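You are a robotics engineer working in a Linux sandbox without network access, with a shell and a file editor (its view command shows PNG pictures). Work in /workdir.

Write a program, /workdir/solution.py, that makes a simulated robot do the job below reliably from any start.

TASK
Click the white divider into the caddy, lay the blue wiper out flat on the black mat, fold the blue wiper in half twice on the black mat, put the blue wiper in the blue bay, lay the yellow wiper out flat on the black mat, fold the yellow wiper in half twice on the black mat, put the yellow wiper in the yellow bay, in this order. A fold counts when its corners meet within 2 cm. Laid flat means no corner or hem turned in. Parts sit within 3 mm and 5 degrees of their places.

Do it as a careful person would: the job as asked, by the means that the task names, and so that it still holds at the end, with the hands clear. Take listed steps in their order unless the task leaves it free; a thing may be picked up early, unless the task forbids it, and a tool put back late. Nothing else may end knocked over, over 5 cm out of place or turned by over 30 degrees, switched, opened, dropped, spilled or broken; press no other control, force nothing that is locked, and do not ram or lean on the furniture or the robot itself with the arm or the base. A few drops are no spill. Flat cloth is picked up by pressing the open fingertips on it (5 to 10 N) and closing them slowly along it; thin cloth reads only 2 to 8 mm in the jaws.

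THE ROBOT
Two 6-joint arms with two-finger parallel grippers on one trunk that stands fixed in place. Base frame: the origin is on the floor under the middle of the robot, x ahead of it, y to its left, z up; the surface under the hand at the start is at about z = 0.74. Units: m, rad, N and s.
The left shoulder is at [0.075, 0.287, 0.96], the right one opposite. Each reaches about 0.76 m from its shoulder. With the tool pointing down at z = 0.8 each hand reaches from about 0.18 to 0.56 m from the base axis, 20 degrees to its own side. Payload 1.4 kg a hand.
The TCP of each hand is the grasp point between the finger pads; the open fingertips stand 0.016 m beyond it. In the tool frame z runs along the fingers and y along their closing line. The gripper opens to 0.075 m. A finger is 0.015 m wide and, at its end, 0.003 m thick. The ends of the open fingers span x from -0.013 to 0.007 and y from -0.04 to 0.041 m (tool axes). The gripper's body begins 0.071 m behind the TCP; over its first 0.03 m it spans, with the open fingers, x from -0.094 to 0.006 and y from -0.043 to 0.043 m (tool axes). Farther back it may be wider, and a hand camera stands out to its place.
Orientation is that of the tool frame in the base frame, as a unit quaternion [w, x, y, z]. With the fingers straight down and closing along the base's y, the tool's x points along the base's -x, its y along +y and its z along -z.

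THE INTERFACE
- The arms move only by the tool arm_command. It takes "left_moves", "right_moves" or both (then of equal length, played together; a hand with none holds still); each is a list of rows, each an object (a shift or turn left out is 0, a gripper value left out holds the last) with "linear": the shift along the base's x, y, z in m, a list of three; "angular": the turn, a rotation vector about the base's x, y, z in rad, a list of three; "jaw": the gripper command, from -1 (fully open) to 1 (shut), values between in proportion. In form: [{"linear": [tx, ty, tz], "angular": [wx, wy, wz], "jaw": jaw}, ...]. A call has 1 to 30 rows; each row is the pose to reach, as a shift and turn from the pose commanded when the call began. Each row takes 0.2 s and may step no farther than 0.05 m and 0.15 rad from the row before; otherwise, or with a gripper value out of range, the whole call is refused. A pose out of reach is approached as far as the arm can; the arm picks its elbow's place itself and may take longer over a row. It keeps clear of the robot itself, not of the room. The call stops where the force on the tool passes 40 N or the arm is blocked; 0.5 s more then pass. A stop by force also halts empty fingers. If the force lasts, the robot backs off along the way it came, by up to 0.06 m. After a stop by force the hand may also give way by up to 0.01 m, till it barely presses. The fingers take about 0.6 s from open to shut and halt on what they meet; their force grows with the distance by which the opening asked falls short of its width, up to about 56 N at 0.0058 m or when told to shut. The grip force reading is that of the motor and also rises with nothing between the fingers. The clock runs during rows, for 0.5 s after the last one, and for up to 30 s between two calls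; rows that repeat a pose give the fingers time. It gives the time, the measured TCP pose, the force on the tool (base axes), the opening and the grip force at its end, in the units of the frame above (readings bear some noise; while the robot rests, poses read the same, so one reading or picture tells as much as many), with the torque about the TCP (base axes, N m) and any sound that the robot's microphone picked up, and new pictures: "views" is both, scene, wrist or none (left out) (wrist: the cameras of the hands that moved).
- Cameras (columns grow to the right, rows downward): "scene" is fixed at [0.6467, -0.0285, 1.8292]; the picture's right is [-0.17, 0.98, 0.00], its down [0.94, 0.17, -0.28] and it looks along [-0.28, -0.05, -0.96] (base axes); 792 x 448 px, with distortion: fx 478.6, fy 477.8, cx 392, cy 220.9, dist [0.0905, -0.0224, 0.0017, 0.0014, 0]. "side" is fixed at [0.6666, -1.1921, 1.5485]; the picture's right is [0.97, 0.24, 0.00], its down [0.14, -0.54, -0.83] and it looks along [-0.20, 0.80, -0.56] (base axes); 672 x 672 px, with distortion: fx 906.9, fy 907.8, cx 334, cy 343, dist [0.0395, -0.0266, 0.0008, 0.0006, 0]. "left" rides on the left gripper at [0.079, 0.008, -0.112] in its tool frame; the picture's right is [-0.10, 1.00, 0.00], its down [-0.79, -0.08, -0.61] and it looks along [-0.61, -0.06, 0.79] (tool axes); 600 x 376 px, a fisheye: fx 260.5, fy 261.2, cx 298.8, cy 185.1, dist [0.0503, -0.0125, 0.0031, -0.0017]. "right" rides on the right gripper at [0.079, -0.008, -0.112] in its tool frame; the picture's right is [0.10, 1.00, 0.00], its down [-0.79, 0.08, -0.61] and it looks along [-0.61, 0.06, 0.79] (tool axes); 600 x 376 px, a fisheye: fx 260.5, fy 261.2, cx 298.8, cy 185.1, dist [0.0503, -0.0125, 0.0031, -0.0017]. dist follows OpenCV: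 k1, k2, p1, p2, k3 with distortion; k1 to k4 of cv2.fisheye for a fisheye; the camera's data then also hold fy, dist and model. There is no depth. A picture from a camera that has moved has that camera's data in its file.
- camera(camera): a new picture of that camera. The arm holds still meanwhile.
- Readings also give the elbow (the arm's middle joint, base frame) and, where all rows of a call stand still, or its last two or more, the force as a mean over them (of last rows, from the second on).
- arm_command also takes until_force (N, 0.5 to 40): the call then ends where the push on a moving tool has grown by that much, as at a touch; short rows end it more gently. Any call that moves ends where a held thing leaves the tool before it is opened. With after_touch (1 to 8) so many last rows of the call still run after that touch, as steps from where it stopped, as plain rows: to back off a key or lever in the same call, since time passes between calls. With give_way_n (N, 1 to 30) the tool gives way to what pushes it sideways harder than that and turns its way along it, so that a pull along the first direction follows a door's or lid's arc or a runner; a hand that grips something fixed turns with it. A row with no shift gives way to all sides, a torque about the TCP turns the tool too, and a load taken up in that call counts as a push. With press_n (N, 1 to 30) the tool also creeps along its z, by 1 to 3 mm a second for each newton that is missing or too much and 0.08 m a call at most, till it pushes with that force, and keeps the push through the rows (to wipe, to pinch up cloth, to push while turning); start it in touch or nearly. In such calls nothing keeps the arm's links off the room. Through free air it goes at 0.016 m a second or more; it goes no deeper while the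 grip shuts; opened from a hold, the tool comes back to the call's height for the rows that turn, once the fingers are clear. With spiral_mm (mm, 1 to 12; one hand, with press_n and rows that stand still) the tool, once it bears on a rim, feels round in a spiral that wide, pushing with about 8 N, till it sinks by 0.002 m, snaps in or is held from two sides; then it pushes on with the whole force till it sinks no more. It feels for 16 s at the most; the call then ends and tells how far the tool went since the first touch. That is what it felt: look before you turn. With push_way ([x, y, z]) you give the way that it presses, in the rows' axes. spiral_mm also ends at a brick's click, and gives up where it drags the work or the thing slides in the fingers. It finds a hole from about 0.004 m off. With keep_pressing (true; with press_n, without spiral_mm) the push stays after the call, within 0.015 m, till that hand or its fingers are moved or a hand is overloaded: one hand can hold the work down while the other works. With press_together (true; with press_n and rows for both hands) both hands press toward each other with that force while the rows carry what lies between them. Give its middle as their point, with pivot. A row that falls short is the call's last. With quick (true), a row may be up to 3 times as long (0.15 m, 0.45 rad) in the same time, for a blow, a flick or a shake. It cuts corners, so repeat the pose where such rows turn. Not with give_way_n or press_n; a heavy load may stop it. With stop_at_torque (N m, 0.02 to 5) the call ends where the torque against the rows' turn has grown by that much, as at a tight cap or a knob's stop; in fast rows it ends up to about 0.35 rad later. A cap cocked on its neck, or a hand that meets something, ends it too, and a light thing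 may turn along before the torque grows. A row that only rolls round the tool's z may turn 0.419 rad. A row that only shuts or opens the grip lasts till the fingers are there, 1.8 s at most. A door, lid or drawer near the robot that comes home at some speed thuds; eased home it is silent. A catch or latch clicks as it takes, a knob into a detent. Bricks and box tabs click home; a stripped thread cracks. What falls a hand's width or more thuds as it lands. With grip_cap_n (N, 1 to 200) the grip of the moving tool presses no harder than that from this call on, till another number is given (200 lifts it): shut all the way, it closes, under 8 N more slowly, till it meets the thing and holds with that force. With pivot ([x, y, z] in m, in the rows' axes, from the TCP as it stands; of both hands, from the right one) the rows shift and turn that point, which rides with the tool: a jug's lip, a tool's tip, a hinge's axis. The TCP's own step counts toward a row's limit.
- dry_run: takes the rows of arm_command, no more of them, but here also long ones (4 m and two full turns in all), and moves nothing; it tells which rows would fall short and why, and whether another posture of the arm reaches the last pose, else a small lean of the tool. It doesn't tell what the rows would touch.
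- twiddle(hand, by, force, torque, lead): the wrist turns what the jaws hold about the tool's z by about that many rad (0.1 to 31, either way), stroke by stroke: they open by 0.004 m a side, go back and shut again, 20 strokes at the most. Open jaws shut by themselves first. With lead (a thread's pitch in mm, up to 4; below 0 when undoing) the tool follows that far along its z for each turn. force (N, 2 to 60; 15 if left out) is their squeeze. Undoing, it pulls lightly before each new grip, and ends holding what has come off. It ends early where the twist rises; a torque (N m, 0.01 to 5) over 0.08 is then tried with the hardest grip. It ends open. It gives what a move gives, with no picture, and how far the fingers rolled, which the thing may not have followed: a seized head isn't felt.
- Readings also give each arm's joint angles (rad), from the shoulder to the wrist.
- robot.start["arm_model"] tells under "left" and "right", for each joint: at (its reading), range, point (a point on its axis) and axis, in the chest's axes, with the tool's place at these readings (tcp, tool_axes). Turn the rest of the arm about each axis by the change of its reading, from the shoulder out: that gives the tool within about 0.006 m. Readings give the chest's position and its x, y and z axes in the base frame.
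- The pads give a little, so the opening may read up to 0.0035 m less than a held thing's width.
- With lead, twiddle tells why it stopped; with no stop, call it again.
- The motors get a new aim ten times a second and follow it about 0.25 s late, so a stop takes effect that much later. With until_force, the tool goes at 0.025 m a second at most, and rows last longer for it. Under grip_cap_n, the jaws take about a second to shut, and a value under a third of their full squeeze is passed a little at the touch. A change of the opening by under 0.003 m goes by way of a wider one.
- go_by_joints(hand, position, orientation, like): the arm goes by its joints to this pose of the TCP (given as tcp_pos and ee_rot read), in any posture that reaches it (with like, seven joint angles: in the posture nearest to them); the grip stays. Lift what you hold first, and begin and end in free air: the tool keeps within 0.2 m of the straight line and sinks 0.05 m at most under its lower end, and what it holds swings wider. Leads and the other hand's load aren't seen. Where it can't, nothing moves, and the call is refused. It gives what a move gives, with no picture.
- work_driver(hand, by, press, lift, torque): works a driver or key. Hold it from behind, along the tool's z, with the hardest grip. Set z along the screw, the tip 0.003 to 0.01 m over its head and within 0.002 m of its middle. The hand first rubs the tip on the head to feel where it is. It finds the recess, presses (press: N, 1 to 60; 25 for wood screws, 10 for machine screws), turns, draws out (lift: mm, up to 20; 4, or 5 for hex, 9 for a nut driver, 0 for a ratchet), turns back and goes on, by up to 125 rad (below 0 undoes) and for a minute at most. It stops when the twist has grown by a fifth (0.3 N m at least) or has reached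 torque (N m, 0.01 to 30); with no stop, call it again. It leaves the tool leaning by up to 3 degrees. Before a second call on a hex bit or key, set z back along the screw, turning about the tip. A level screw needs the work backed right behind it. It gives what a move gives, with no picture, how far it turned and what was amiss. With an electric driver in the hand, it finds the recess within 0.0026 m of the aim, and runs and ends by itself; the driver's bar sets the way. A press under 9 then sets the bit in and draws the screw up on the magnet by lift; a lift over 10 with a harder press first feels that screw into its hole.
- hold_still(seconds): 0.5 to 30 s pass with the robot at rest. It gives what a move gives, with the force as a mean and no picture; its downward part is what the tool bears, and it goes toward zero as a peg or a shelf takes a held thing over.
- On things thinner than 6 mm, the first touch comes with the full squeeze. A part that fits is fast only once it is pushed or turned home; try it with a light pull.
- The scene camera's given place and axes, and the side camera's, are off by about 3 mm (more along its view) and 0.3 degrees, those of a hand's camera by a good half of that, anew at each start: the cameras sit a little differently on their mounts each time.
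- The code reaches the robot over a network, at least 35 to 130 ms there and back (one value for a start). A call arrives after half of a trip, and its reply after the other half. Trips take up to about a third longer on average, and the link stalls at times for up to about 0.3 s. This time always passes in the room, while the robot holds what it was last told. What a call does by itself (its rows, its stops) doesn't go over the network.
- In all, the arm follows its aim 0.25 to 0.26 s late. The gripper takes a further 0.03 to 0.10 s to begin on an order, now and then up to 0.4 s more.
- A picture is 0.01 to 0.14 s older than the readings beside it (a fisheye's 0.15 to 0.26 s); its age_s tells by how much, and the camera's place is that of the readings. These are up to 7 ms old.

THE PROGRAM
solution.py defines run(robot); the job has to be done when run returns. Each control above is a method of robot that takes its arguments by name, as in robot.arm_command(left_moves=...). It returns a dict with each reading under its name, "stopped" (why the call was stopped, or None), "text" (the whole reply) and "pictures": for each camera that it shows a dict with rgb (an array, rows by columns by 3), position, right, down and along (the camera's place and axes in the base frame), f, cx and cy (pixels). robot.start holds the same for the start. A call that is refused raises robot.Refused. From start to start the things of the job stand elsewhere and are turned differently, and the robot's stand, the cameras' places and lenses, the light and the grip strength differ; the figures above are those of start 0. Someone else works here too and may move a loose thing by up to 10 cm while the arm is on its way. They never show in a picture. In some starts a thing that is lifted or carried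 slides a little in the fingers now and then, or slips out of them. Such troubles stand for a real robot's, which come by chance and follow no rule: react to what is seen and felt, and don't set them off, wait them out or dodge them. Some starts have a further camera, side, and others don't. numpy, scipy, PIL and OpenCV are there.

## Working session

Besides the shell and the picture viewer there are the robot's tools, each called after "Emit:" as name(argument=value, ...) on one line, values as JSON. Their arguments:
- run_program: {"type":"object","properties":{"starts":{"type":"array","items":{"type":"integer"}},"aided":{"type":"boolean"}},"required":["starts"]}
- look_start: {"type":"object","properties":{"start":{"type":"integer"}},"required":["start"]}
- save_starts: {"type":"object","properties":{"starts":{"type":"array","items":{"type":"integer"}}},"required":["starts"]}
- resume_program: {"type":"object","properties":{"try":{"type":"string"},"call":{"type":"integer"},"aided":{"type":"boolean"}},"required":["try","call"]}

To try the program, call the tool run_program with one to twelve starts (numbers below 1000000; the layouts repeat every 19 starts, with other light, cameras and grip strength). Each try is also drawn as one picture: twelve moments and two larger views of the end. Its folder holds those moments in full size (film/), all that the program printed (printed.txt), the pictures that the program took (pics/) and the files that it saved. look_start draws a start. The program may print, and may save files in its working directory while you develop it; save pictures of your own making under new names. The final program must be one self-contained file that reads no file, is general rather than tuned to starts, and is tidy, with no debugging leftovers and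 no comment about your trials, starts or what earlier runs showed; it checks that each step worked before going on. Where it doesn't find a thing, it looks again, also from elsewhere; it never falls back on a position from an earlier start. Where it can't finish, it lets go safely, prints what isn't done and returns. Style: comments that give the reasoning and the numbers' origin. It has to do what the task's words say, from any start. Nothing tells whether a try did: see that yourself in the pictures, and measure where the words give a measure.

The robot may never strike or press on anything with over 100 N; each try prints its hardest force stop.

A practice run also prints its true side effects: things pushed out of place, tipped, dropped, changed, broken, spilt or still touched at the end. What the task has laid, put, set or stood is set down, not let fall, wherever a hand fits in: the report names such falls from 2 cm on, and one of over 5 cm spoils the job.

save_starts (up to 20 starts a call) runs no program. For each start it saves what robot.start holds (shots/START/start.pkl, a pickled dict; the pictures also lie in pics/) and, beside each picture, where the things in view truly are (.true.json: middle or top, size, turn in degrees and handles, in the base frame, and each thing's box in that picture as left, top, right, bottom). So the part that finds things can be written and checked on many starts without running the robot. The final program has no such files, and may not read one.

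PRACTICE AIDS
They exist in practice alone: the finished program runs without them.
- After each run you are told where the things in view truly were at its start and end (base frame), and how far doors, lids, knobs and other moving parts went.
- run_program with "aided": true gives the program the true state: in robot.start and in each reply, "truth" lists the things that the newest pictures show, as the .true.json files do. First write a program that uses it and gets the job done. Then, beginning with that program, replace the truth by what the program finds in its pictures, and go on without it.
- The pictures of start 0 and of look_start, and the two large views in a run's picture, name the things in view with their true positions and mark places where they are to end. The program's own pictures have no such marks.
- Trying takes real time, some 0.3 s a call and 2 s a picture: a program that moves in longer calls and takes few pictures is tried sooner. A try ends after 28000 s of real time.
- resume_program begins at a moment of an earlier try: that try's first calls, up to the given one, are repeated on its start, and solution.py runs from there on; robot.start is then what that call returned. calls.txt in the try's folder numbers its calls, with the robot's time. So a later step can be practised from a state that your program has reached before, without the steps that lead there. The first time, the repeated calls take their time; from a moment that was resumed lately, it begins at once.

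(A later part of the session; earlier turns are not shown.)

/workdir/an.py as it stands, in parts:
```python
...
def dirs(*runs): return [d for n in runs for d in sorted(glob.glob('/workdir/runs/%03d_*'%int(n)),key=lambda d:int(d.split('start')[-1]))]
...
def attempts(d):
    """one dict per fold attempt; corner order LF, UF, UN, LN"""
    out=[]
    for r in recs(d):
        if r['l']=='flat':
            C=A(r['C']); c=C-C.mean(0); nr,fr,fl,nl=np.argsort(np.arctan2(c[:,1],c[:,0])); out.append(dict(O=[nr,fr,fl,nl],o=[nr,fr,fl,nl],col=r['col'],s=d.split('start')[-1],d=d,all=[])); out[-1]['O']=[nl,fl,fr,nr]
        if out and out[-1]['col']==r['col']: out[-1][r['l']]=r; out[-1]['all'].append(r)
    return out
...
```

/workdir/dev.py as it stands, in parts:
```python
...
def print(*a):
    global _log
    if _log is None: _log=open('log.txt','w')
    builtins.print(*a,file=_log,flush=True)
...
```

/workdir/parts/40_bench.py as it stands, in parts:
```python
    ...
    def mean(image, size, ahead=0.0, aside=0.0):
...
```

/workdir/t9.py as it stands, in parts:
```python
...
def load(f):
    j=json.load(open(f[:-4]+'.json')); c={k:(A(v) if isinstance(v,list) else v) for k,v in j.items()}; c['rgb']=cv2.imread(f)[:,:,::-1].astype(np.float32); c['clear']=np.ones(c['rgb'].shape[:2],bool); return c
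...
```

Emit:
run_program(starts=[112,113,114,115,116,117,118,119,120,121,122,123], aided=true)

```text
start 112: the program ran to its end; ended at 756 s after 238 calls; force stops 0; side effects: none; picture: runs/217_start112/film.png
truly, at the start (base frame, m): white divider middle [0.452, -0.275, 0.771], turned -2.0 degrees; blue wiper middle [0.337, 0.274, 0.761], its own corners [[0.282, 0.363, 0.744], [0.301, 0.276, 0.741], [0.338, 0.164, 0.741], [0.394, 0.344, 0.741]], 28% lying open; black mat top [0.47, -0.04, 0.743], turned -90.0 degrees; blue bay top [0.356, -0.41, 0.744], turned -90.0 degrees; yellow wiper middle [0.576, 0.238, 0.759], its own corners [[0.556, 0.306, 0.741], [0.645, 0.237, 0.741], [0.648, 0.158, 0.747], [0.471, 0.238, 0.743]], 32% lying open; yellow bay top [0.544, -0.41, 0.744], turned -90.0 degrees
truly, at the end (base frame, m): white divider middle [0.45, -0.41, 0.775], turned -90.0 degrees; blue wiper middle [0.367, -0.411, 0.749], its own corners [[0.343, -0.321, 0.773], [0.301, -0.373, 0.749], [0.296, -0.351, 0.748], [0.286, -0.327, 0.745]], 31% lying open; black mat top [0.47, -0.04, 0.743], turned -90.0 degrees; blue bay top [0.356, -0.41, 0.744], turned -90.0 degrees; yellow wiper middle [0.542, -0.41, 0.748], its own corners [[0.476, -0.333, 0.753], [0.478, -0.33, 0.752], [0.477, -0.356, 0.753], [0.491, -0.345, 0.749]], 27% lying open; yellow bay top [0.544, -0.41, 0.744], turned -90.0 degrees; wiper caddy middle [0.45, -0.41, 0.758], turned -90.0 degrees

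start 113: the program ran to its end; ended at 430 s after 171 calls; force stops 0; side effects: none; picture: runs/217_start113/film.png
truly, at the start (base frame, m): white divider middle [0.493, -0.229, 0.771], turned 6.0 degrees; blue wiper middle [0.366, 0.348, 0.76], its own corners [[0.303, 0.423, 0.741], [0.339, 0.343, 0.741], [0.39, 0.238, 0.741], [0.406, 0.426, 0.742]], 29% lying open; black mat top [0.52, 0.01, 0.743], turned -90.0 degrees; blue bay top [0.406, -0.36, 0.744], turned -90.0 degrees; yellow wiper middle [0.626, 0.246, 0.76], its own corners [[0.622, 0.319, 0.741], [0.69, 0.246, 0.743], [0.684, 0.135, 0.746], [0.54, 0.278, 0.741]], 32% lying open; yellow bay top [0.594, -0.36, 0.744], turned -90.0 degrees; wiper caddy middle [0.5, -0.36, 0.758], turned -90.0 degrees
truly, at the end (base frame, m): white divider middle [0.5, -0.36, 0.775], turned -90.0 degrees; blue wiper middle [0.408, -0.368, 0.75], its own corners [[0.352, -0.285, 0.746], [0.369, -0.308, 0.748], [0.363, -0.301, 0.754], [0.332, -0.315, 0.754]], 28% lying open; black mat top [0.52, 0.01, 0.743], turned -90.0 degrees; blue bay top [0.406, -0.36, 0.744], turned -90.0 degrees; yellow wiper middle [0.625, 0.245, 0.76], its own corners [[0.622, 0.319, 0.741], [0.69, 0.246, 0.743], [0.684, 0.135, 0.745], [0.534, 0.261, 0.742]], 32% lying open; yellow bay top [0.594, -0.36, 0.744], turned -90.0 degrees

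start 114: the program ran to its end; ended at 937 s after 299 calls; force stops 0; side effects: none; picture: runs/217_start114/film.png
truly, at the start (base frame, m): white divider middle [0.473, -0.329, 0.771], turned -3.0 degrees; blue wiper middle [0.311, 0.233, 0.759], its own corners [[0.251, 0.325, 0.741], [0.273, 0.221, 0.741], [0.31, 0.146, 0.741], [0.39, 0.306, 0.743]], 31% lying open; black mat top [0.47, -0.09, 0.743], turned -90.0 degrees; blue bay top [0.356, -0.46, 0.744], turned -90.0 degrees; yellow wiper middle [0.608, 0.206, 0.757], its own corners [[0.574, 0.253, 0.741], [0.655, 0.202, 0.741], [0.692, 0.13, 0.741], [0.486, 0.208, 0.741]], 33% lying open; yellow bay top [0.544, -0.46, 0.744], turned -90.0 degrees; wiper caddy middle [0.45, -0.46, 0.758], turned -90.0 degrees
truly, at the end (base frame, m): white divider middle [0.454, -0.459, 0.775], turned -89.0 degrees; blue wiper middle [0.359, -0.446, 0.751], its own corners [[0.281, -0.374, 0.745], [0.31, -0.371, 0.775], [0.303, -0.399, 0.767], [0.291, -0.405, 0.765]], 28% lying open; black mat top [0.47, -0.09, 0.743], turned -90.0 degrees; blue bay top [0.36, -0.46, 0.744], turned -89.0 degrees; yellow wiper middle [0.545, -0.465, 0.749], its own corners [[0.478, -0.389, 0.752], [0.478, -0.391, 0.75], [0.484, -0.402, 0.751], [0.506, -0.431, 0.75]], 26% lying open; yellow bay top [0.548, -0.458, 0.744], turned -89.0 degrees; wiper caddy middle [0.454, -0.459, 0.758], turned -89.0 degrees; folded blue t-shirt middle [0.452, 0.801, 0.769], turned -89.0 degrees; folded blue t-shirt middle [0.46, 0.792, 0.749], turned -91.0 degrees

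start 115: the program ran to its end; ended at 1008 s after 322 calls; force stops 0; side effects: none; picture: runs/217_start115/film.png
truly, at the start (base frame, m): white divider middle [0.438, -0.227, 0.771], turned 1.0 degrees; blue wiper middle [0.395, 0.321, 0.76], its own corners [[0.341, 0.409, 0.741], [0.361, 0.308, 0.741], [0.394, 0.225, 0.741], [0.461, 0.392, 0.743]], 31% lying open; black mat top [0.52, 0.01, 0.743], turned -90.0 degrees; blue bay top [0.406, -0.36, 0.744], turned -90.0 degrees; yellow wiper middle [0.654, 0.312, 0.756], its own corners [[0.636, 0.361, 0.741], [0.703, 0.306, 0.741], [0.707, 0.198, 0.75], [0.52, 0.35, 0.741]], 36% lying open; yellow bay top [0.594, -0.36, 0.744], turned -90.0 degrees
truly, at the end (base frame, m): white divider middle [0.5, -0.36, 0.775], turned -90.0 degrees; blue wiper middle [0.403, -0.365, 0.751], its own corners [[0.352, -0.286, 0.745], [0.337, -0.337, 0.747], [0.334, -0.322, 0.747], [0.322, -0.313, 0.754]], 26% lying open; black mat top [0.52, 0.01, 0.743], turned -90.0 degrees; blue bay top [0.406, -0.36, 0.744], turned -90.0 degrees; yellow wiper middle [0.582, -0.366, 0.75], its own corners [[0.514, -0.322, 0.756], [0.514, -0.299, 0.762], [0.508, -0.291, 0.747], [0.509, -0.328, 0.756]], 27% lying open; yellow bay top [0.594, -0.36, 0.744], turned -90.0 degrees

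start 116: the program ran to its end; ended at 726 s after 235 calls; force stops 0; side effects: none; picture: runs/217_start116/film.png
truly, at the start (base frame, m): white divider middle [0.424, -0.333, 0.771], turned 2.0 degrees; blue wiper middle [0.321, 0.248, 0.762], its own corners [[0.276, 0.338, 0.741], [0.282, 0.236, 0.741], [0.331, 0.142, 0.741], [0.39, 0.315, 0.743]], 30% lying open; black mat top [0.47, -0.09, 0.743], turned -90.0 degrees; blue bay top [0.356, -0.46, 0.744], turned -90.0 degrees; yellow wiper middle [0.576, 0.195, 0.758], its own corners [[0.566, 0.26, 0.741], [0.625, 0.181, 0.741], [0.621, 0.081, 0.744], [0.458, 0.233, 0.741]], 33% lying open; yellow bay top [0.544, -0.46, 0.744], turned -90.0 degrees; wiper caddy middle [0.45, -0.46, 0.758], turned -90.0 degrees
truly, at the end (base frame, m): white divider middle [0.45, -0.46, 0.775], turned -90.0 degrees; blue wiper middle [0.358, -0.461, 0.75], its own corners [[0.294, -0.377, 0.748], [0.301, -0.401, 0.749], [0.296, -0.401, 0.751], [0.285, -0.393, 0.752]], 27% lying open; black mat top [0.47, -0.09, 0.743], turned -90.0 degrees; blue bay top [0.356, -0.46, 0.744], turned -90.0 degrees; yellow wiper middle [0.545, -0.468, 0.749], its own corners [[0.481, -0.385, 0.745], [0.471, -0.422, 0.756], [0.47, -0.418, 0.745], [0.501, -0.383, 0.746]], 28% lying open; yellow bay top [0.544, -0.46, 0.744], turned -90.0 degrees; wiper caddy middle [0.45, -0.46, 0.758], turned -90.0 degrees; folded blue t-shirt middle [0.452, 0.801, 0.769], turned -89.0 degrees

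start 117: the program ran to its end; ended at 92 s after 58 calls; force stops 0; side effects: none; picture: runs/217_start117/film.png
truly, at the start (base frame, m): white divider middle [0.37, -0.37, 0.771], turned 0.0 degrees; blue wiper middle [0.247, 0.204, 0.76], its own corners [[0.194, 0.272, 0.741], [0.202, 0.175, 0.741], [0.285, 0.087, 0.741], [0.32, 0.271, 0.743]], 30% lying open; black mat top [0.42, -0.14, 0.743], turned -90.0 degrees; blue bay top [0.306, -0.51, 0.744], turned -90.0 degrees; yellow wiper middle [0.544, 0.17, 0.757], its own corners [[0.505, 0.233, 0.741], [0.6, 0.185, 0.741], [0.614, 0.068, 0.748], [0.411, 0.177, 0.741]], 36% lying open; yellow bay top [0.494, -0.51, 0.744], turned -90.0 degrees; wiper caddy middle [0.4, -0.51, 0.758], turned -90.0 degrees
truly, at the end (base frame, m): white divider middle [0.4, -0.51, 0.775], turned -90.0 degrees; blue wiper middle [0.247, 0.204, 0.76], its own corners [[0.194, 0.272, 0.741], [0.202, 0.175, 0.741], [0.285, 0.087, 0.741], [0.32, 0.271, 0.743]], 30% lying open; black mat top [0.42, -0.14, 0.743], turned -90.0 degrees; blue bay top [0.306, -0.51, 0.744], turned -90.0 degrees; yellow wiper middle [0.544, 0.17, 0.757], its own corners [[0.505, 0.233, 0.741], [0.6, 0.185, 0.741], [0.614, 0.068, 0.748], [0.411, 0.177, 0.741]], 36% lying open; yellow bay top [0.494, -0.51, 0.744], turned -90.0 degrees; wiper caddy middle [0.4, -0.51, 0.758], turned -90.0 degrees; folded blue t-shirt middle [0.402, 0.751, 0.769], turned -89.0 degrees; folded blue t-shirt middle [0.41, 0.742, 0.749], turned -91.0 degrees

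start 118: the program ran to its end; ended at 757 s after 239 calls; force stops 0; side effects: none; picture: runs/217_start118/film.png
truly, at the start (base frame, m): white divider middle [0.428, -0.382, 0.771], turned -3.0 degrees; blue wiper middle [0.319, 0.212, 0.76], its own corners [[0.259, 0.302, 0.741], [0.279, 0.21, 0.741], [0.308, 0.121, 0.741], [0.396, 0.278, 0.743]], 29% lying open; black mat top [0.47, -0.14, 0.743], turned -90.0 degrees; blue bay top [0.356, -0.51, 0.744], turned -90.0 degrees; yellow wiper middle [0.588, 0.162, 0.758], its own corners [[0.612, 0.222, 0.743], [0.636, 0.136, 0.741], [0.6, 0.046, 0.745], [0.488, 0.24, 0.741]], 32% lying open; yellow bay top [0.544, -0.51, 0.744], turned -90.0 degrees; wiper caddy middle [0.45, -0.51, 0.758], turned -90.0 degrees
truly, at the end (base frame, m): white divider middle [0.45, -0.51, 0.775], turned -90.0 degrees; blue wiper middle [0.358, -0.509, 0.749], its own corners [[0.295, -0.424, 0.748], [0.296, -0.449, 0.748], [0.291, -0.449, 0.75], [0.286, -0.438, 0.745]], 27% lying open; black mat top [0.47, -0.14, 0.743], turned -90.0 degrees; blue bay top [0.356, -0.51, 0.744], turned -90.0 degrees; yellow wiper middle [0.538, -0.51, 0.749], its own corners [[0.471, -0.435, 0.745], [0.466, -0.47, 0.758], [0.463, -0.464, 0.747], [0.474, -0.435, 0.747]], 27% lying open; yellow bay top [0.544, -0.51, 0.744], turned -90.0 degrees; wiper caddy middle [0.45, -0.51, 0.758], turned -90.0 degrees; folded blue t-shirt middle [0.452, 0.751, 0.769], turned -89.0 degrees; folded blue t-shirt middle [0.46, 0.742, 0.749], turned -91.0 degrees

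start 119: the program ran to its end; ended at 796 s after 256 calls; force stops 0; side effects: none; picture: runs/217_start119/film.png
truly, at the start (base frame, m): white divider middle [0.347, -0.28, 0.771], turned 1.0 degrees; blue wiper middle [0.259, 0.297, 0.759], its own corners [[0.196, 0.389, 0.741], [0.236, 0.291, 0.741], [0.297, 0.195, 0.741], [0.31, 0.388, 0.743]], 31% lying open; black mat top [0.42, -0.04, 0.743], turned -90.0 degrees; blue bay top [0.306, -0.41, 0.744], turned -90.0 degrees; yellow wiper middle [0.544, 0.201, 0.758], its own corners [[0.528, 0.255, 0.746], [0.593, 0.209, 0.741], [0.62, 0.108, 0.745], [0.427, 0.216, 0.741]], 33% lying open; yellow bay top [0.494, -0.41, 0.744], turned -90.0 degrees; wiper caddy middle [0.4, -0.41, 0.758], turned -90.0 degrees
truly, at the end (base frame, m): white divider middle [0.4, -0.41, 0.775], turned -90.0 degrees; blue wiper middle [0.304, -0.406, 0.749], its own corners [[0.243, -0.321, 0.754], [0.258, -0.354, 0.748], [0.245, -0.344, 0.762], [0.233, -0.336, 0.749]], 27% lying open; black mat top [0.42, -0.04, 0.743], turned -90.0 degrees; blue bay top [0.306, -0.41, 0.744], turned -90.0 degrees; yellow wiper middle [0.495, -0.403, 0.749], its own corners [[0.432, -0.332, 0.75], [0.424, -0.336, 0.745], [0.429, -0.347, 0.753], [0.437, -0.343, 0.749]], 26% lying open; yellow bay top [0.494, -0.41, 0.744], turned -90.0 degrees; wiper caddy middle [0.4, -0.41, 0.758], turned -90.0 degrees; folded blue t-shirt middle [0.402, 0.851, 0.769], turned -89.0 degrees; folded blue t-shirt middle [0.41, 0.842, 0.749], turned -91.0 degrees

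start 120: the program ran to its end; ended at 716 s after 233 calls; force stops 0; side effects: none; picture: runs/217_start120/film.png
truly, at the start (base frame, m): white divider middle [0.374, -0.18, 0.771], turned 0.0 degrees; blue wiper middle [0.258, 0.406, 0.758], its own corners [[0.194, 0.498, 0.741], [0.236, 0.398, 0.741], [0.264, 0.302, 0.741], [0.332, 0.482, 0.743]], 32% lying open; black mat top [0.42, 0.06, 0.743], turned -90.0 degrees; blue bay top [0.306, -0.31, 0.744], turned -90.0 degrees; yellow wiper middle [0.522, 0.423, 0.757], its own corners [[0.493, 0.494, 0.741], [0.582, 0.436, 0.741], [0.597, 0.344, 0.741], [0.404, 0.427, 0.741]], 34% lying open; yellow bay top [0.494, -0.31, 0.744], turned -90.0 degrees; wiper caddy middle [0.4, -0.31, 0.758], turned -90.0 degrees
truly, at the end (base frame, m): white divider middle [0.4, -0.31, 0.775], turned -90.0 degrees; blue wiper middle [0.305, -0.307, 0.749], its own corners [[0.244, -0.221, 0.756], [0.244, -0.249, 0.753], [0.246, -0.244, 0.753], [0.237, -0.24, 0.752]], 28% lying open; black mat top [0.42, 0.06, 0.743], turned -90.0 degrees; blue bay top [0.306, -0.31, 0.744], turned -90.0 degrees; yellow wiper middle [0.483, -0.311, 0.749], its own corners [[0.411, -0.245, 0.761], [0.407, -0.255, 0.753], [0.422, -0.256, 0.756], [0.425, -0.27, 0.748]], 27% lying open; yellow bay top [0.494, -0.31, 0.744], turned -90.0 degrees; wiper caddy middle [0.4, -0.31, 0.758], turned -90.0 degrees

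start 121: the program ran to its end; ended at 793 s after 250 calls; force stops 0; side effects: none; picture: runs/217_start121/film.png
truly, at the start (base frame, m): white divider middle [0.396, -0.275, 0.771], turned 0.0 degrees; blue wiper middle [0.325, 0.29, 0.763], its own corners [[0.246, 0.356, 0.741], [0.298, 0.286, 0.741], [0.316, 0.213, 0.741], [0.419, 0.348, 0.744]], 26% lying open; black mat top [0.47, -0.04, 0.743], turned -90.0 degrees; blue bay top [0.356, -0.41, 0.744], turned -90.0 degrees; yellow wiper middle [0.635, 0.287, 0.757], its own corners [[0.626, 0.358, 0.741], [0.681, 0.268, 0.741], [0.664, 0.173, 0.745], [0.512, 0.341, 0.741]], 35% lying open; yellow bay top [0.544, -0.41, 0.744], turned -90.0 degrees; wiper caddy middle [0.45, -0.41, 0.758], turned -90.0 degrees
truly, at the end (base frame, m): white divider middle [0.45, -0.41, 0.775], turned -90.0 degrees; blue wiper middle [0.456, -0.131, 0.759], its own corners [[0.422, -0.192, 0.784], [0.421, -0.161, 0.744], [0.389, -0.187, 0.749], [0.431, -0.179, 0.779]], 20% lying open; black mat top [0.47, -0.04, 0.743], turned -90.0 degrees; blue bay top [0.356, -0.41, 0.744], turned -90.0 degrees; yellow wiper middle [0.635, 0.287, 0.757], its own corners [[0.626, 0.358, 0.741], [0.681, 0.268, 0.741], [0.664, 0.173, 0.745], [0.512, 0.341, 0.741]], 35% lying open; yellow bay top [0.544, -0.41, 0.744], turned -90.0 degrees; wiper caddy middle [0.45, -0.41, 0.758], turned -90.0 degrees

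start 122: the program ran to its end; ended at 2026 s after 644 calls; force stops 0; side effects: none; picture: runs/217_start122/film.png
truly, at the start (base frame, m): white divider middle [0.345, -0.264, 0.771], turned 7.0 degrees; blue wiper middle [0.308, 0.305, 0.761], its own corners [[0.249, 0.395, 0.741], [0.286, 0.303, 0.741], [0.305, 0.217, 0.741], [0.375, 0.382, 0.743]], 28% lying open; black mat top [0.47, -0.04, 0.743], turned -90.0 degrees; blue bay top [0.356, -0.41, 0.744], turned -90.0 degrees; yellow wiper middle [0.604, 0.276, 0.757], its own corners [[0.594, 0.358, 0.741], [0.662, 0.286, 0.741], [0.656, 0.169, 0.743], [0.496, 0.314, 0.741]], 33% lying open; yellow bay top [0.544, -0.41, 0.744], turned -90.0 degrees; wiper caddy middle [0.45, -0.41, 0.758], turned -90.0 degrees
truly, at the end (base frame, m): white divider middle [0.45, -0.41, 0.775], turned -90.0 degrees; blue wiper middle [0.357, -0.411, 0.75], its own corners [[0.278, -0.346, 0.745], [0.283, -0.368, 0.76], [0.29, -0.393, 0.76], [0.302, -0.334, 0.745]], 27% lying open; black mat top [0.47, -0.04, 0.743], turned -90.0 degrees; blue bay top [0.356, -0.41, 0.744], turned -90.0 degrees; yellow wiper middle [0.398, -0.114, 0.754], its own corners [[0.452, -0.041, 0.746], [0.463, -0.223, 0.744], [0.476, -0.204, 0.744], [0.376, -0.108, 0.744]], 35% lying open; yellow bay top [0.544, -0.41, 0.744], turned -90.0 degrees; wiper caddy middle [0.45, -0.41, 0.758], turned -90.0 degrees

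start 123: the program ran to its end; ended at 872 s after 300 calls; force stops 0; side effects: none; picture: runs/217_start123/film.png
truly, at the start (base frame, m): white divider middle [0.377, -0.279, 0.771], turned -4.0 degrees; blue wiper middle [0.295, 0.271, 0.76], its own corners [[0.241, 0.359, 0.741], [0.261, 0.258, 0.741], [0.294, 0.175, 0.741], [0.361, 0.342, 0.743]], 31% lying open; black mat top [0.42, -0.04, 0.743], turned -90.0 degrees; blue bay top [0.306, -0.41, 0.744], turned -90.0 degrees; yellow wiper middle [0.573, 0.25, 0.757], its own corners [[0.564, 0.323, 0.741], [0.629, 0.239, 0.741], [0.614, 0.137, 0.744], [0.459, 0.299, 0.741]], 35% lying open; yellow bay top [0.494, -0.41, 0.744], turned -90.0 degrees; wiper caddy middle [0.4, -0.41, 0.758], turned -90.0 degrees
truly, at the end (base frame, m): white divider middle [0.4, -0.41, 0.775], turned -90.0 degrees; blue wiper middle [0.301, -0.42, 0.75], its own corners [[0.233, -0.343, 0.746], [0.244, -0.356, 0.749], [0.248, -0.353, 0.748], [0.225, -0.353, 0.749]], 27% lying open; black mat top [0.42, -0.04, 0.743], turned -90.0 degrees; blue bay top [0.306, -0.41, 0.744], turned -90.0 degrees; yellow wiper middle [0.495, -0.407, 0.749], its own corners [[0.415, -0.335, 0.745], [0.42, -0.366, 0.751], [0.423, -0.358, 0.747], [0.449, -0.322, 0.747]], 28% lying open; yellow bay top [0.494, -0.41, 0.744], turned -90.0 degrees; wiper caddy middle [0.4, -0.41, 0.758], turned -90.0 degrees; folded blue t-shirt middle [0.402, 0.851, 0.769], turned -89.0 degrees; folded blue t-shirt middle [0.41, 0.842, 0.749], turned -91.0 degrees
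```

```bash
cd /workdir && python3 an.py notes+flats+folds 217
```

```text
01:54:09
112 done 5 sees [5, 6] 
113 done 3 sees [8, 40] Laying yellow : no corner is within reach x40; Giving up: it does not lie flat.
114 done 5 sees [7, 6] Divider: it does not go into slots
115 done 5 sees [6, 13] Folding yellow : strip cannot be turned
116 done 5 sees [8, 5] Laying blue : it is not in fingers
117 done 1 sees [40, 0] Laying blue : no corner is within reach x40; Giving up: it does not lie flat.
118 done 5 sees [6, 5] Divider: it has slid in fingers; Laying blue : it is not in fingers
119 done 5 sees [9, 6] Laying blue : it is not in fingers x2
120 done 5 sees [6, 6] Laying blue : it is not in fingers; Laying yellow : it is not in fingers
121 done 1 sees [22, 0] Folding blue : strip cannot be turned; Folding blue : a hand could not go on; Giving up: its corners do not meet.
122 done 3 sees [48, 14] Laying blue : it is not in fingers; Folding blue : strip cannot be turned; Laying blue : a hand was blocked; Laying yellow : it is not in fingers; Folding yellow : strip cannot be turned x2; Laying yellow : it has been moved; Giving up: its corners do not meet
123 done 5 sees [14, 6] Laying blue : it is not in fingers x9; Laying yellow : it is not in fingers
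112: (27)H(82)H(k6 b26 w4 s-6)21(k0 b22 w2 s-3)30(k0 b20 w3 s-4) // T(30)T(49)H(65)H(k21 b28 w7 s-11)30(k6 b25 w6 s-6)21(k4 b24 w3 s-4) // T
113: (28)T(46)H(k16 b30 w4 s-20)30(k5 b28 w4 s-11)21(k2 b20 w5 s-10)20(k3 b47 w5 s-4)31(k15 b26 w6 s-19)20(k2 b24 w4 s-4) // T(31)!(31)!(31)!(31)!(31)!(31)!(31)!(31)!(31)!(31)!(31)!(31)!(31)!(31)!(31)!(31)!(31)!(31)!(31)!(31)!(31)!(31)!(31)!(31)!(31)!(31)!(31)!(31)!(31)!(31)!(31)!(31)!(31)!(31)!(31)!(31)!(31)!(31)!(31)!(31)!
114: (30)T(34)H(52)H(53)H(k9 b21 w5 s3)30(k6 b21 w4 s2)21(k3 b18 w4 s2) // T(31)T(56)H(74)H(k17 b22 w10 s-3)30(k6 b22 w5 s0)21(k4 b20 w3 s0) // T
115: (30)T(41)H(k10 b19 w6 s-17)30(k3 b18 w5 s-8)21(k0 b19 w5 s-7)20(k-1 b18 w4 s-6) // T(35)T(58)H(k8 b18 w6 s11)21(k4 b20 w3 s6)30(k3 b18 w2 s7)31(k3 b18 w3 s5) // (32)H(33)H(48)H(k5 b22 w3 s6)21(k6 b20 w3 s6)30(k1 b18 w2 s3) // T
116: (30)H!(28)H(k10 b18 w6 s-19)30(k5 b15 w4 s-13)21(k0 b15 w4 s-9)20(k0 b16 w3 s-9)20(k1 b15 w3 s-8)20(k0 b15 w2 s-8) // T(32)T(61)H(k33 b26 w16 s6)21(k3 b24 w4 s3)30(k0 b18 w3 s7) // T
117: (30)!(30)!(30)!(30)!(30)!(30)!(30)!(30)!(30)!(30)!(30)!(30)!(30)!(30)!(30)!(30)!(30)!(30)!(30)!(30)!(30)!(30)!(30)!(30)!(30)!(30)!(30)!(30)!(30)!(30)!(30)!(30)!(30)!(30)!(30)!(30)!(30)!(30)!(30)!(30)!
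118: (28)T(45)H!(45)H(k13 b20 w6 s-7)30(k5 b18 w4 s-8)21(k1 b18 w4 s-7) // T(30)T(57)H(k3 b17 w3 s11)21(k1 b16 w3 s6)30(k1 b15 w3 s6) // T
119: (30)T!(30)T!(30)T(35)H(72)H(79)H(k21 b19 w11 s-2)30(k2 b18 w3 s-4)21(k-1 b16 w6 s-2) // T(31)T(38)H(53)H(k13 b18 w8 s-10)21(k1 b17 w2 s-4)30(k-1 b17 w2 s-2) // T
120: (31)T!(31)T(39)H(k24 b35 w15 s-26)30(k5 b33 w3 s-8)21(k-1 b24 w3 s-5) // T(32)T!(31)T(63)H(k21 b22 w12 s-7)21(k4 b21 w4 s-2)30(k-1 b19 w2 s-3) // T
121: (25)T(48)H(k7 b16 w5 s-8)30(k2 b17 w3 s-4)21(k0 b17 w3 s-5) // (34)H(36)H(45)H(k54 b17 w13 s20)21(k16 b15 w8 s3)30(k12 b17 w9 s-1)21(k10 b17 w7 s-1)30(k10 b18 w8 s-2)30(k10 b16 w9 s-2)21(k10 b18 w8 s-3)21(k8 b17 w7 s-2)30(k9 b17 w7 s-3)H(k13 b17 w9 s-4)21(k9 b17 w8 s-3)30(k8 b16 w9 s-1) // 
122: (26)T(41)H!(42)H(46)H(k23 b32 w12 s-2)30(k12 b33 w7 s0)21(k2 b24 w3 s4) // (34)H(36)H!(36)H(k47 b19 w30 s14)H(k30 b28 w5 s2)21(k10 b28 w8 s-7)30(k10 b31 w7 s-5)31(k33 b24 w36 s-37)S(73)H(k42 b27 w21 s16)30(k22 b23 w8 s0)21(k2 b32 w3 s2)31(k21 b34 w24 s-32)20(k-2 b35 w2 s2)21(k0 b33 w2 s3)30(k-1 b33 w4 s2)31(k28 b35 w16 s-27)20(k3 b32 w5 s0)H(k12 b32 w5 s3)21(k1 b34 w3 s-4)30(k-2 b35 w2 s2)31(k28 b33 w15 s-25)20(k3 b32 w7 s-4)21(k-2 b34 w3 s-1)30(k-1 b33 w3 s0)31(k33 b33 w18 s-25)20(k4 b33 w4 s-1)H(k29 b42 w9 s1)30(k10 b26 w10 s-8)21(k-2 b34 w3 s-4)31(k22 b34 w20 s-32)20(k-2 b32 w2 s-2)21(k-3 b33 w2 s-2)30(k-3 b35 w2 s-1)31(k30 b34 w17 s-25)20(k1 b33 w5 s-1)S(82)H(k5 b25 w5 s4)21(k4 b25 w2 s2)30(k0 b20 w3 s0) // T(31)T!(30)T(61)H(k22 b18 w12 s13)21(k7 b18 w6 s6)30(k2 b18 w3 s7) // (31)H!(31)H(39)H(k13 b18 w7 s3)21(k8 b19 w3 s3)30(k3 b17 w3 s4) // 
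123: (30)T!(31)T!(31)T!(31)T!(31)T!(31)T!(31)T!(31)T(43)H!(44)H!(44)H(k6 b17 w4 s-14)30(k3 b17 w3 s-9)21(k3 b18 w3 s-6) // T(33)T(68)H!(66)H(k17 b16 w8 s17)21(k3 b17 w2 s7)30(k0 b17 w2 s5) // T
start flat sides shear | fold1 U-L far(al,lat) near | free Ufar-Lfar z | end rel Lfar: Ufar; Lnear; Unear = spread top | sides | stowed
 112b@52   2  -5  -2  -2 s -8 M|-16  -9,-10   0 | 38 -56   0 | 40 -59   1; 70 -38   4; 49 -48   4 = 80 22 |  3  20   9  30 | 76  71
 112y@168 -6  -7  -5   1 s -9 M| -9   4,  0  -3 | 16  -1   5 | 14  -5   8; 15  12   5; 14   1  10 = 19 16 | 11  12   5   1 | 16  26
 113b@68  -5  -9  -6   3 s -9 M|-12   6, -1   1 | 45 -30  10 | 46 -30  11; 25  14   4; 15   4   8 = 56 26 |  9   7  -3  -8 | 57  38
 114b@103 -4  -9  -5  -5 s  5 M| -1  -8,  6  -2 | 17 -22   0 | 20 -23   1; 43  -3  11; 28 -10   7 = 44 29 |  8   7  -3  15 | 33  33  42
 114y@230 -7  -5  -6  -4 s -8 M| -6   0, -3  -3 | 22  -9   9 | 21 -14   9; 43  16  10; 22  -7   5 = 47 23 | 14   3  -1   4 | 48  51
 115b@57  -3   0  -1   1 s -6 M| -5  -6, -3   0 | 41 -43  10 | 40 -41  11; 67 -19   2; 48 -27   3 = 70 30 |-36   3  -7  16 | 64  53
 115y@159 -1  -4   1   0 s  4 M|  3  -2,  5  -2
 115y@254  0   0  -4  -2 s  3 M| -1  -2,  2  -2 |  3 -10 -15 |  4 -10   1; 20   1   6; 22  -6   5 = 25 28 |  9   7  -2   6 | 24  38
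 116b@69  -4   1  -2   1 s -7 M| -4  -2, -6   1 | 21 -12  10 | 21 -13  13; 16   8   4; 11   0   3 = 27 31 | 10   7   2  -7 | 27  25
 116y@170 -6  -3   1  -7 s  4 M|  5  -3,  9  -3 | 12 -23   0 | 11 -23   1; 45 -24   2; 42 -25  11 = 51 27 | 17   4  -4   5 | 56  50
 118b@80  -5  -6   1   1 s -6 M| -5  -4, -6   1 | 16 -11  -3 | 16 -10   1; 14   3   4;  9  -2   4 = 19 23 | 10   6  -1   4 | 19  25
 118y@175  1  -2   0  -1 s  4 M|  3  -1,  5  -2 |  5  -8   0 |  5  -7   1; 17 -10   4; 31  -7  20 = 37 21 |  8   6   1   5 | 33  38
 119b@93  -1  -3  -3   1 s -5 M| -3   2, -5   0 | 19  -9   4 | 19 -13   6; 30  18   4;  9   2   8 = 35 22 |  5   6   0   5 | 34  37
 119y@194 -1  -2  -1  -1 s -1 M| -3  -1, -1   0 | 24 -17  -3 | 23 -17   1; 19   6   4; 17  -4   8 = 29 25 | 12   6   4  -1 | 32  16
 120b@59  -6  -8  -5  -3 s-13 M|-17  -3,-16  10 | 26  -6   8 | 23  -8   6; 23   3  12; 13   7   5 = 26 26 | 11   8   4   3 | 26  28
 120y@170  1  -6  -2  -2 s -1 M| -6  -1,  1   0 | 19  -9  -5 | 20  -7   7; 25  16   5; -6  16   3 = 35 20 |  4   1  -4  23 | 37  31
 121b@49   0  -4   1   2 s -3 M| -7 -10, -3  -1
 121b@203 -3  -3  -3  -3 s  0 M| -3   0,  1   4
 122b@75  -2  -5  -4  -8 s  8 M|  9 -18,  3   3
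 122b@392 -1  -1  -4   0 s  2 M|  0 -12, -1   3 | 16 -21   1 | 16 -25   2; 49  -3  17; 26  -9   4 = 52 24 |  6   5   3   9 | 47  62
 122y@503 -2  -3   3   0 s  5 M|  4  -2,  3  -2
 122y@592 -5  -4  -1  -1 s  6 M|  5  -3, 10  -8
 123b@129 -3  -5   0   2 s -6 M| -7  -6, -3  -2 | 17 -12  10 | 18 -11   9; 13   8   4;  8  13   4 = 26 29 |  7   4   2   3 | 31  23
 123y@236 -2   1   1  -2 s  5 M|  1  -5,  2   3 | 20 -33   0 | 19 -34   1; 32 -32   3; 44 -33   9 = 56 20 |  4   2   0  15 | 54  53
```

```bash
cd /workdir && python3 an.py show 217 112b,115b,118b,119y,123y,116y 'mark_r2|held_r2|free_r2|free_l2|down_r2|open_r2|fold2|close' 240
```

```text
01:54:55
```

View /workdir/tmp/a.png

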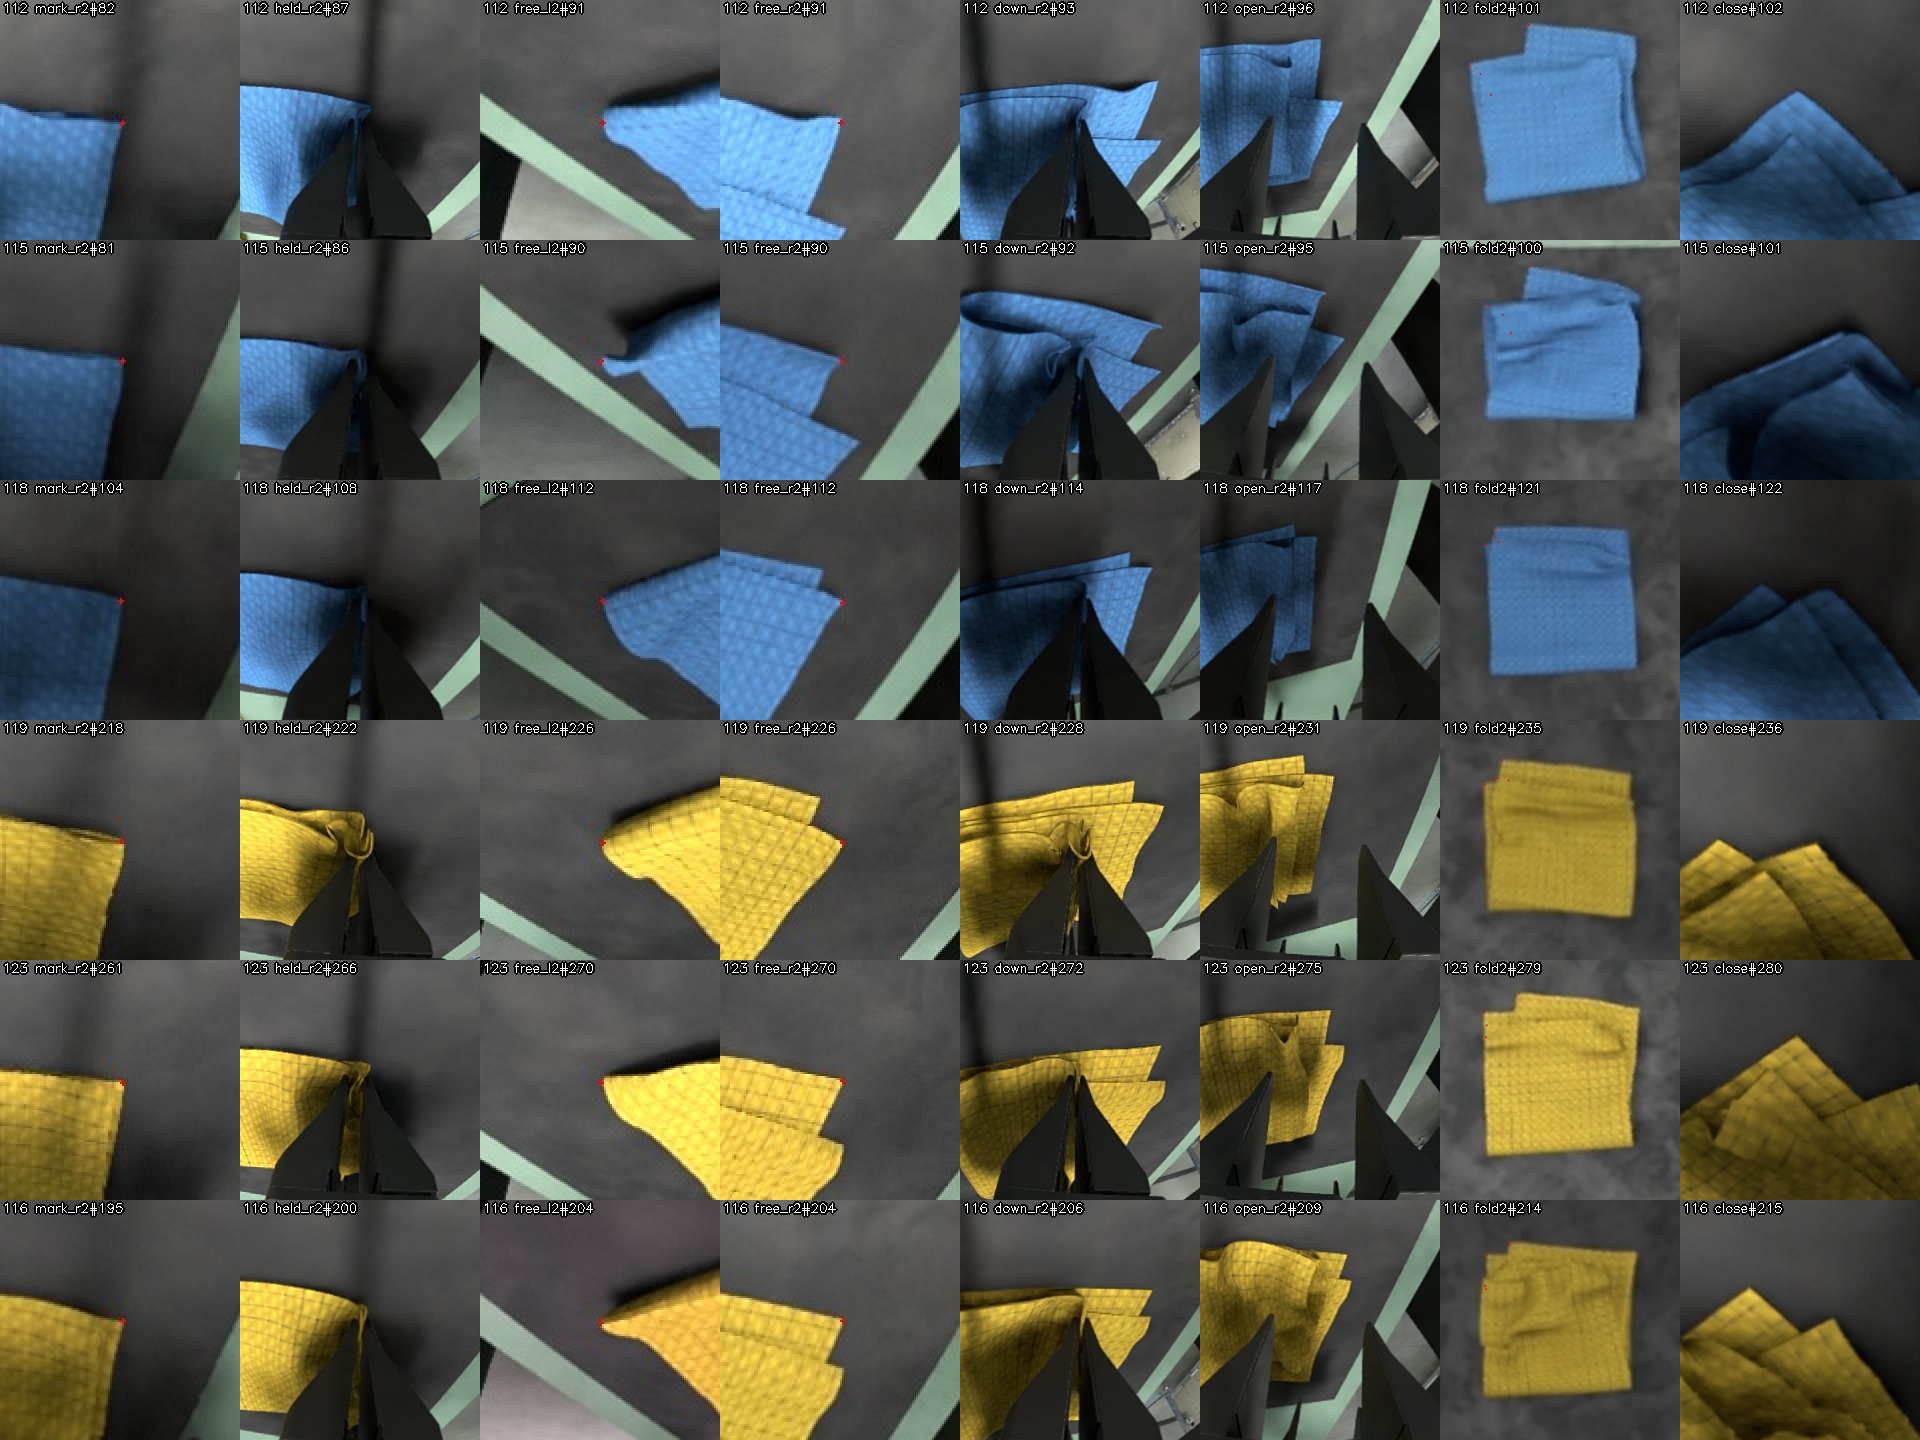

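```bash
cd /workdir && python3 - <<'EOF'
from an import *
for d in dirs(217):
    for a in attempts(d):
        S=[r for r in a['all'] if r['l']=='strip']
        print(a['s']+a['col'][0],'flat',a['flat']['call'],'strips',[(r['call'],round(r['angle']),np.round(np.mean(r['Q'],0)[:2]*1e3).astype(int).tolist()) for r in S], 'side' if glob.glob(d+'/pics/*side*') else '')
EOF
grep -h '>>' runs/217_start12[12]/log.txt runs/217_start115/log.txt | cut -c1-150 | sed 's/[0-9.]\+/N/g' | sort | uniq -c | sort -rn | head; ls runs/217_start123/pics | head -5; python3 - <<'EOF'
import pickle
print([i for i in range(19) if 'side' in pickle.load(open('/workdir/shots/%d/start.pkl'%i,'rb'))['pictures']])
EOF
```

```text
112b flat 52 strips [(63, 3, [416, -50]), (69, 9, [442, -18]), (75, 7, [443, -18]), (81, 6, [444, -18])] side
112y flat 168 strips [(180, 2, [430, -31]), (186, 12, [442, -8]), (192, 9, [446, -14]), (198, 7, [445, -17])] side
113b flat 68 strips [(80, 0, [418, -27]), (86, 9, [473, -25]), (92, 6, [472, -23])] side
114b flat 103 strips [(115, 3, [413, -55]), (121, 13, [446, -19]), (127, 8, [444, -20]), (133, 6, [445, -19])] side
114y flat 230 strips [(241, 4, [423, -56]), (247, 13, [444, -25]), (253, 8, [445, -22]), (259, 6, [446, -22])] side
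115b flat 57 strips [(68, 0, [421, -27]), (74, 12, [476, -15]), (80, 5, [479, -20])] side
115y flat 159 strips [(170, -1, [421, -26]), (176, 15, [472, -8]), (182, 9, [476, -17]), (188, 8, [477, -18])] side
115y flat 254 strips [(265, 0, [422, -24]), (271, 13, [476, -10]), (277, 23, [444, -21]), (283, 1, [492, -12])] side
116b flat 69 strips [(80, 0, [390, -58]), (86, 11, [437, -15]), (92, 8, [442, -19]), (98, 6, [442, -20])] side
116y flat 170 strips [(182, 0, [420, -51]), (188, 11, [442, -29]), (194, 6, [442, -26])] side
118b flat 80 strips [(91, 0, [393, -110]), (97, 11, [434, -38]), (103, 4, [441, -38])] side
118y flat 175 strips [(186, 0, [420, -113]), (192, 10, [442, -41]), (198, 4, [443, -37])] side
119b flat 93 strips [(104, 3, [382, -68]), (110, 6, [438, -31])] side
119y flat 194 strips [(205, 3, [427, -26]), (211, 11, [449, -16]), (217, 7, [446, -19])] side
120b flat 59 strips [(71, -2, [427, 20]), (77, 13, [445, 34]), (83, 7, [445, 33]), (89, 7, [445, 32])] side
120y flat 170 strips [(181, -1, [427, 24]), (187, 9, [446, 30]), (193, 4, [446, 26])] side
121b flat 49 strips [(60, -2, [422, -31]), (66, 14, [438, -10]), (72, 11, [441, -14]), (78, 8, [444, -17])] side
121b flat 203 strips [(214, 0, [418, -28]), (220, 14, [440, -21]), (226, 6, [443, -27])] side
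122b flat 75 strips [(86, 2, [423, -31]), (92, 13, [443, -10]), (98, 9, [445, -14]), (104, 9, [445, -14])] side
122b flat 392 strips [(403, 0, [422, -31]), (409, 11, [444, -14]), (415, 8, [445, -15]), (421, 6, [446, -19])] side
122y flat 503 strips [(514, 0, [422, -31]), (520, 9, [444, -16]), (526, 7, [445, -16]), (532, 7, [445, -17])] side
122y flat 592 strips [(604, -1, [418, -31]), (610, 13, [441, -9]), (616, 9, [444, -15]), (622, 8, [444, -17])] side
123b flat 129 strips [(141, 3, [407, -42]), (147, 15, [440, -13]), (153, 6, [444, -18])] side
123y flat 236 strips [(248, 3, [425, -30]), (254, 10, [447, -17]), (260, 5, [447, -22])] side
      3       >> stopped in row N (right hand): it sank and bears again, or is held from two sides; the commanded pose is now the measured one
      3       >> right hand out of reach, approached as far as the arm can: row N (row N: the arm would meet the robot's body; short by N m and N rad)
      3       >> heard: snap
      2       >> the right tool went since the first touch: [N, -N, -N]
      2       >> left hand out of reach, approached as far as the arm can: row N (row N: the arm would meet the other arm; short by N m and N rad)
      1       >> the right tool went since the first touch: [-N, -N, -N]
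      1       >> right hand out of reach, approached as far as the arm can: row N (row N: the arm would meet the other arm; short by N m and N rad)
000_left.json
000_left.png
000_right.json
000_right.png
000_scene.json
[0, 1, 2, 3, 4, 5, 6, 7, 8, 9, 10, 11, 12, 13, 14, 15, 16, 17, 18]
```

```bash
cd /workdir && ls; ls tmp | head -60; ls runs | awk -F_ '{print $1}' | uniq -c | awk '$1>3{printf "%s(%s) ",$2,$1}'; ls runs/190*; cat exp2.py | head -70
```

```text
__pycache__
an.py
build.py
dev.py
ex.py
exp1.py
exp2.py
hs.py
lg
lib0.py
mock.py
parts
pics
res
runs
shots
show.py
sn.py
solution.py
start0
t1.py
t2.py
t3.py
t4.py
t5.py
t6.py
t7.py
t8.py
t9.py
t_col.py
t_err.py
t_loc.py
tab.py
tmp
vis.py
164_start19
80_fold_leftfirst.py
80_fold_mflat.py
80_fold_mpinch.py
80_fold_over.py
80_fold_seed.py
80_fold_trace.py
80_fold_v2.py
80_fold_z2.py
80_fold_zbig.py
80_fold_zlay.py
a.png
all1.png
all2.png
allr.pkl
b.png
cases.pkl
dev_old.py
e1.py
ed.py
parts_0040
sh.py
t.py
x
004(6) 006(6) 022(4) 052(12) 055(8) 059(8) 060(8) 063(8) 064(8) 067(10) 068(12) 164(12) 217(12) calls.txt
film
film.png
k009_blue_fold2.pkl
k010_blue_close.pkl
log.txt
p001.jpg
p002.jpg
p003.jpg
p004.jpg
p005.jpg
p006.jpg
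p007.jpg
p008.jpg
p009.jpg
p010.jpg
pics
printed.txt
rec.jsonl
solution.py
from dev import *
def close(s,k,l,h=None,yaw=None,d=0.05):
    h=h or ('left' if k[1]>s.outline.middle[1] else 'right'); a=s.arms
    yaw=-80*SIDE[h] if yaw is None else yaw
    a.travel({h:s.hand[h].pose(at(k+toward(yaw)*d,MAT_Z+0.03),yaw,25)},gap=OPEN,views='wrist'); c=a.look(h); x,y=np.clip(project(c,k+toward(yaw)*0.012),80,[520,296]).astype(int)
    rec(s,l,cv2.resize(c['rgb'][y-80:y+80,x-80:x+80]*1.3,None,fx=2,fy=2,interpolation=cv2.INTER_CUBIC)); keep(s,c,l); return c
def qp(s,l):
    q=Quad(dev_see(s)); C=own(s.colour); C=C[[norm(C-c,axis=1).argmin() for c in q.corners]]
    print('RES',l,'sides',(q.sides*1e3).round(),'blunt',(q.bluntness*1e3).round(),'true sides',(norm(np.roll(C,-1,0)-C,axis=1)*1e3).round(),'diag',round((norm(C[0]-C[2])-norm(C[1]-C[3]))*1e3),'z',(C[:,2]*1e3-743).round(),'open',TRUTH[s.colour+' wiper']['lies_open'],'top',round(TRUTH[s.colour+' wiper']['top_z']*1e3-743)); return q
def rub(s,q,pair,F=4,g0=0.06,ins=0.035):
    a=s.arms; poses={}
    for h,i in zip(HANDS,pair):
        inw=heading(q.middle-q.corners[i]); p=s.surface(q.corners[i]+toward(inw)*(ins+g0/2)); b=s.hand[h].bearing(p)
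        poses[h]=s.hand[h].pose(p,b+wrap(inw+90-b,180),0); print('RES',h,yaw_and_tilt(poses[h][1]))
    def pics(l):
        for h in poses: rec(s,l+h[0],a.picture(h)['rgb'][70:290,160:440]*1.3)
    print('RES apart',hands_apart(poses.values()))
    s.touch(poses,g0,F); pics('pressed')
    a.stay(poses,np.linspace(g0,0.008,6),press_n=F); pics('in')
    a.stay(poses,[*np.linspace(0.008,g0+0.01,7),g0+0.01],press_n=F); pics('out'); a.rise(poses,0.05)
```

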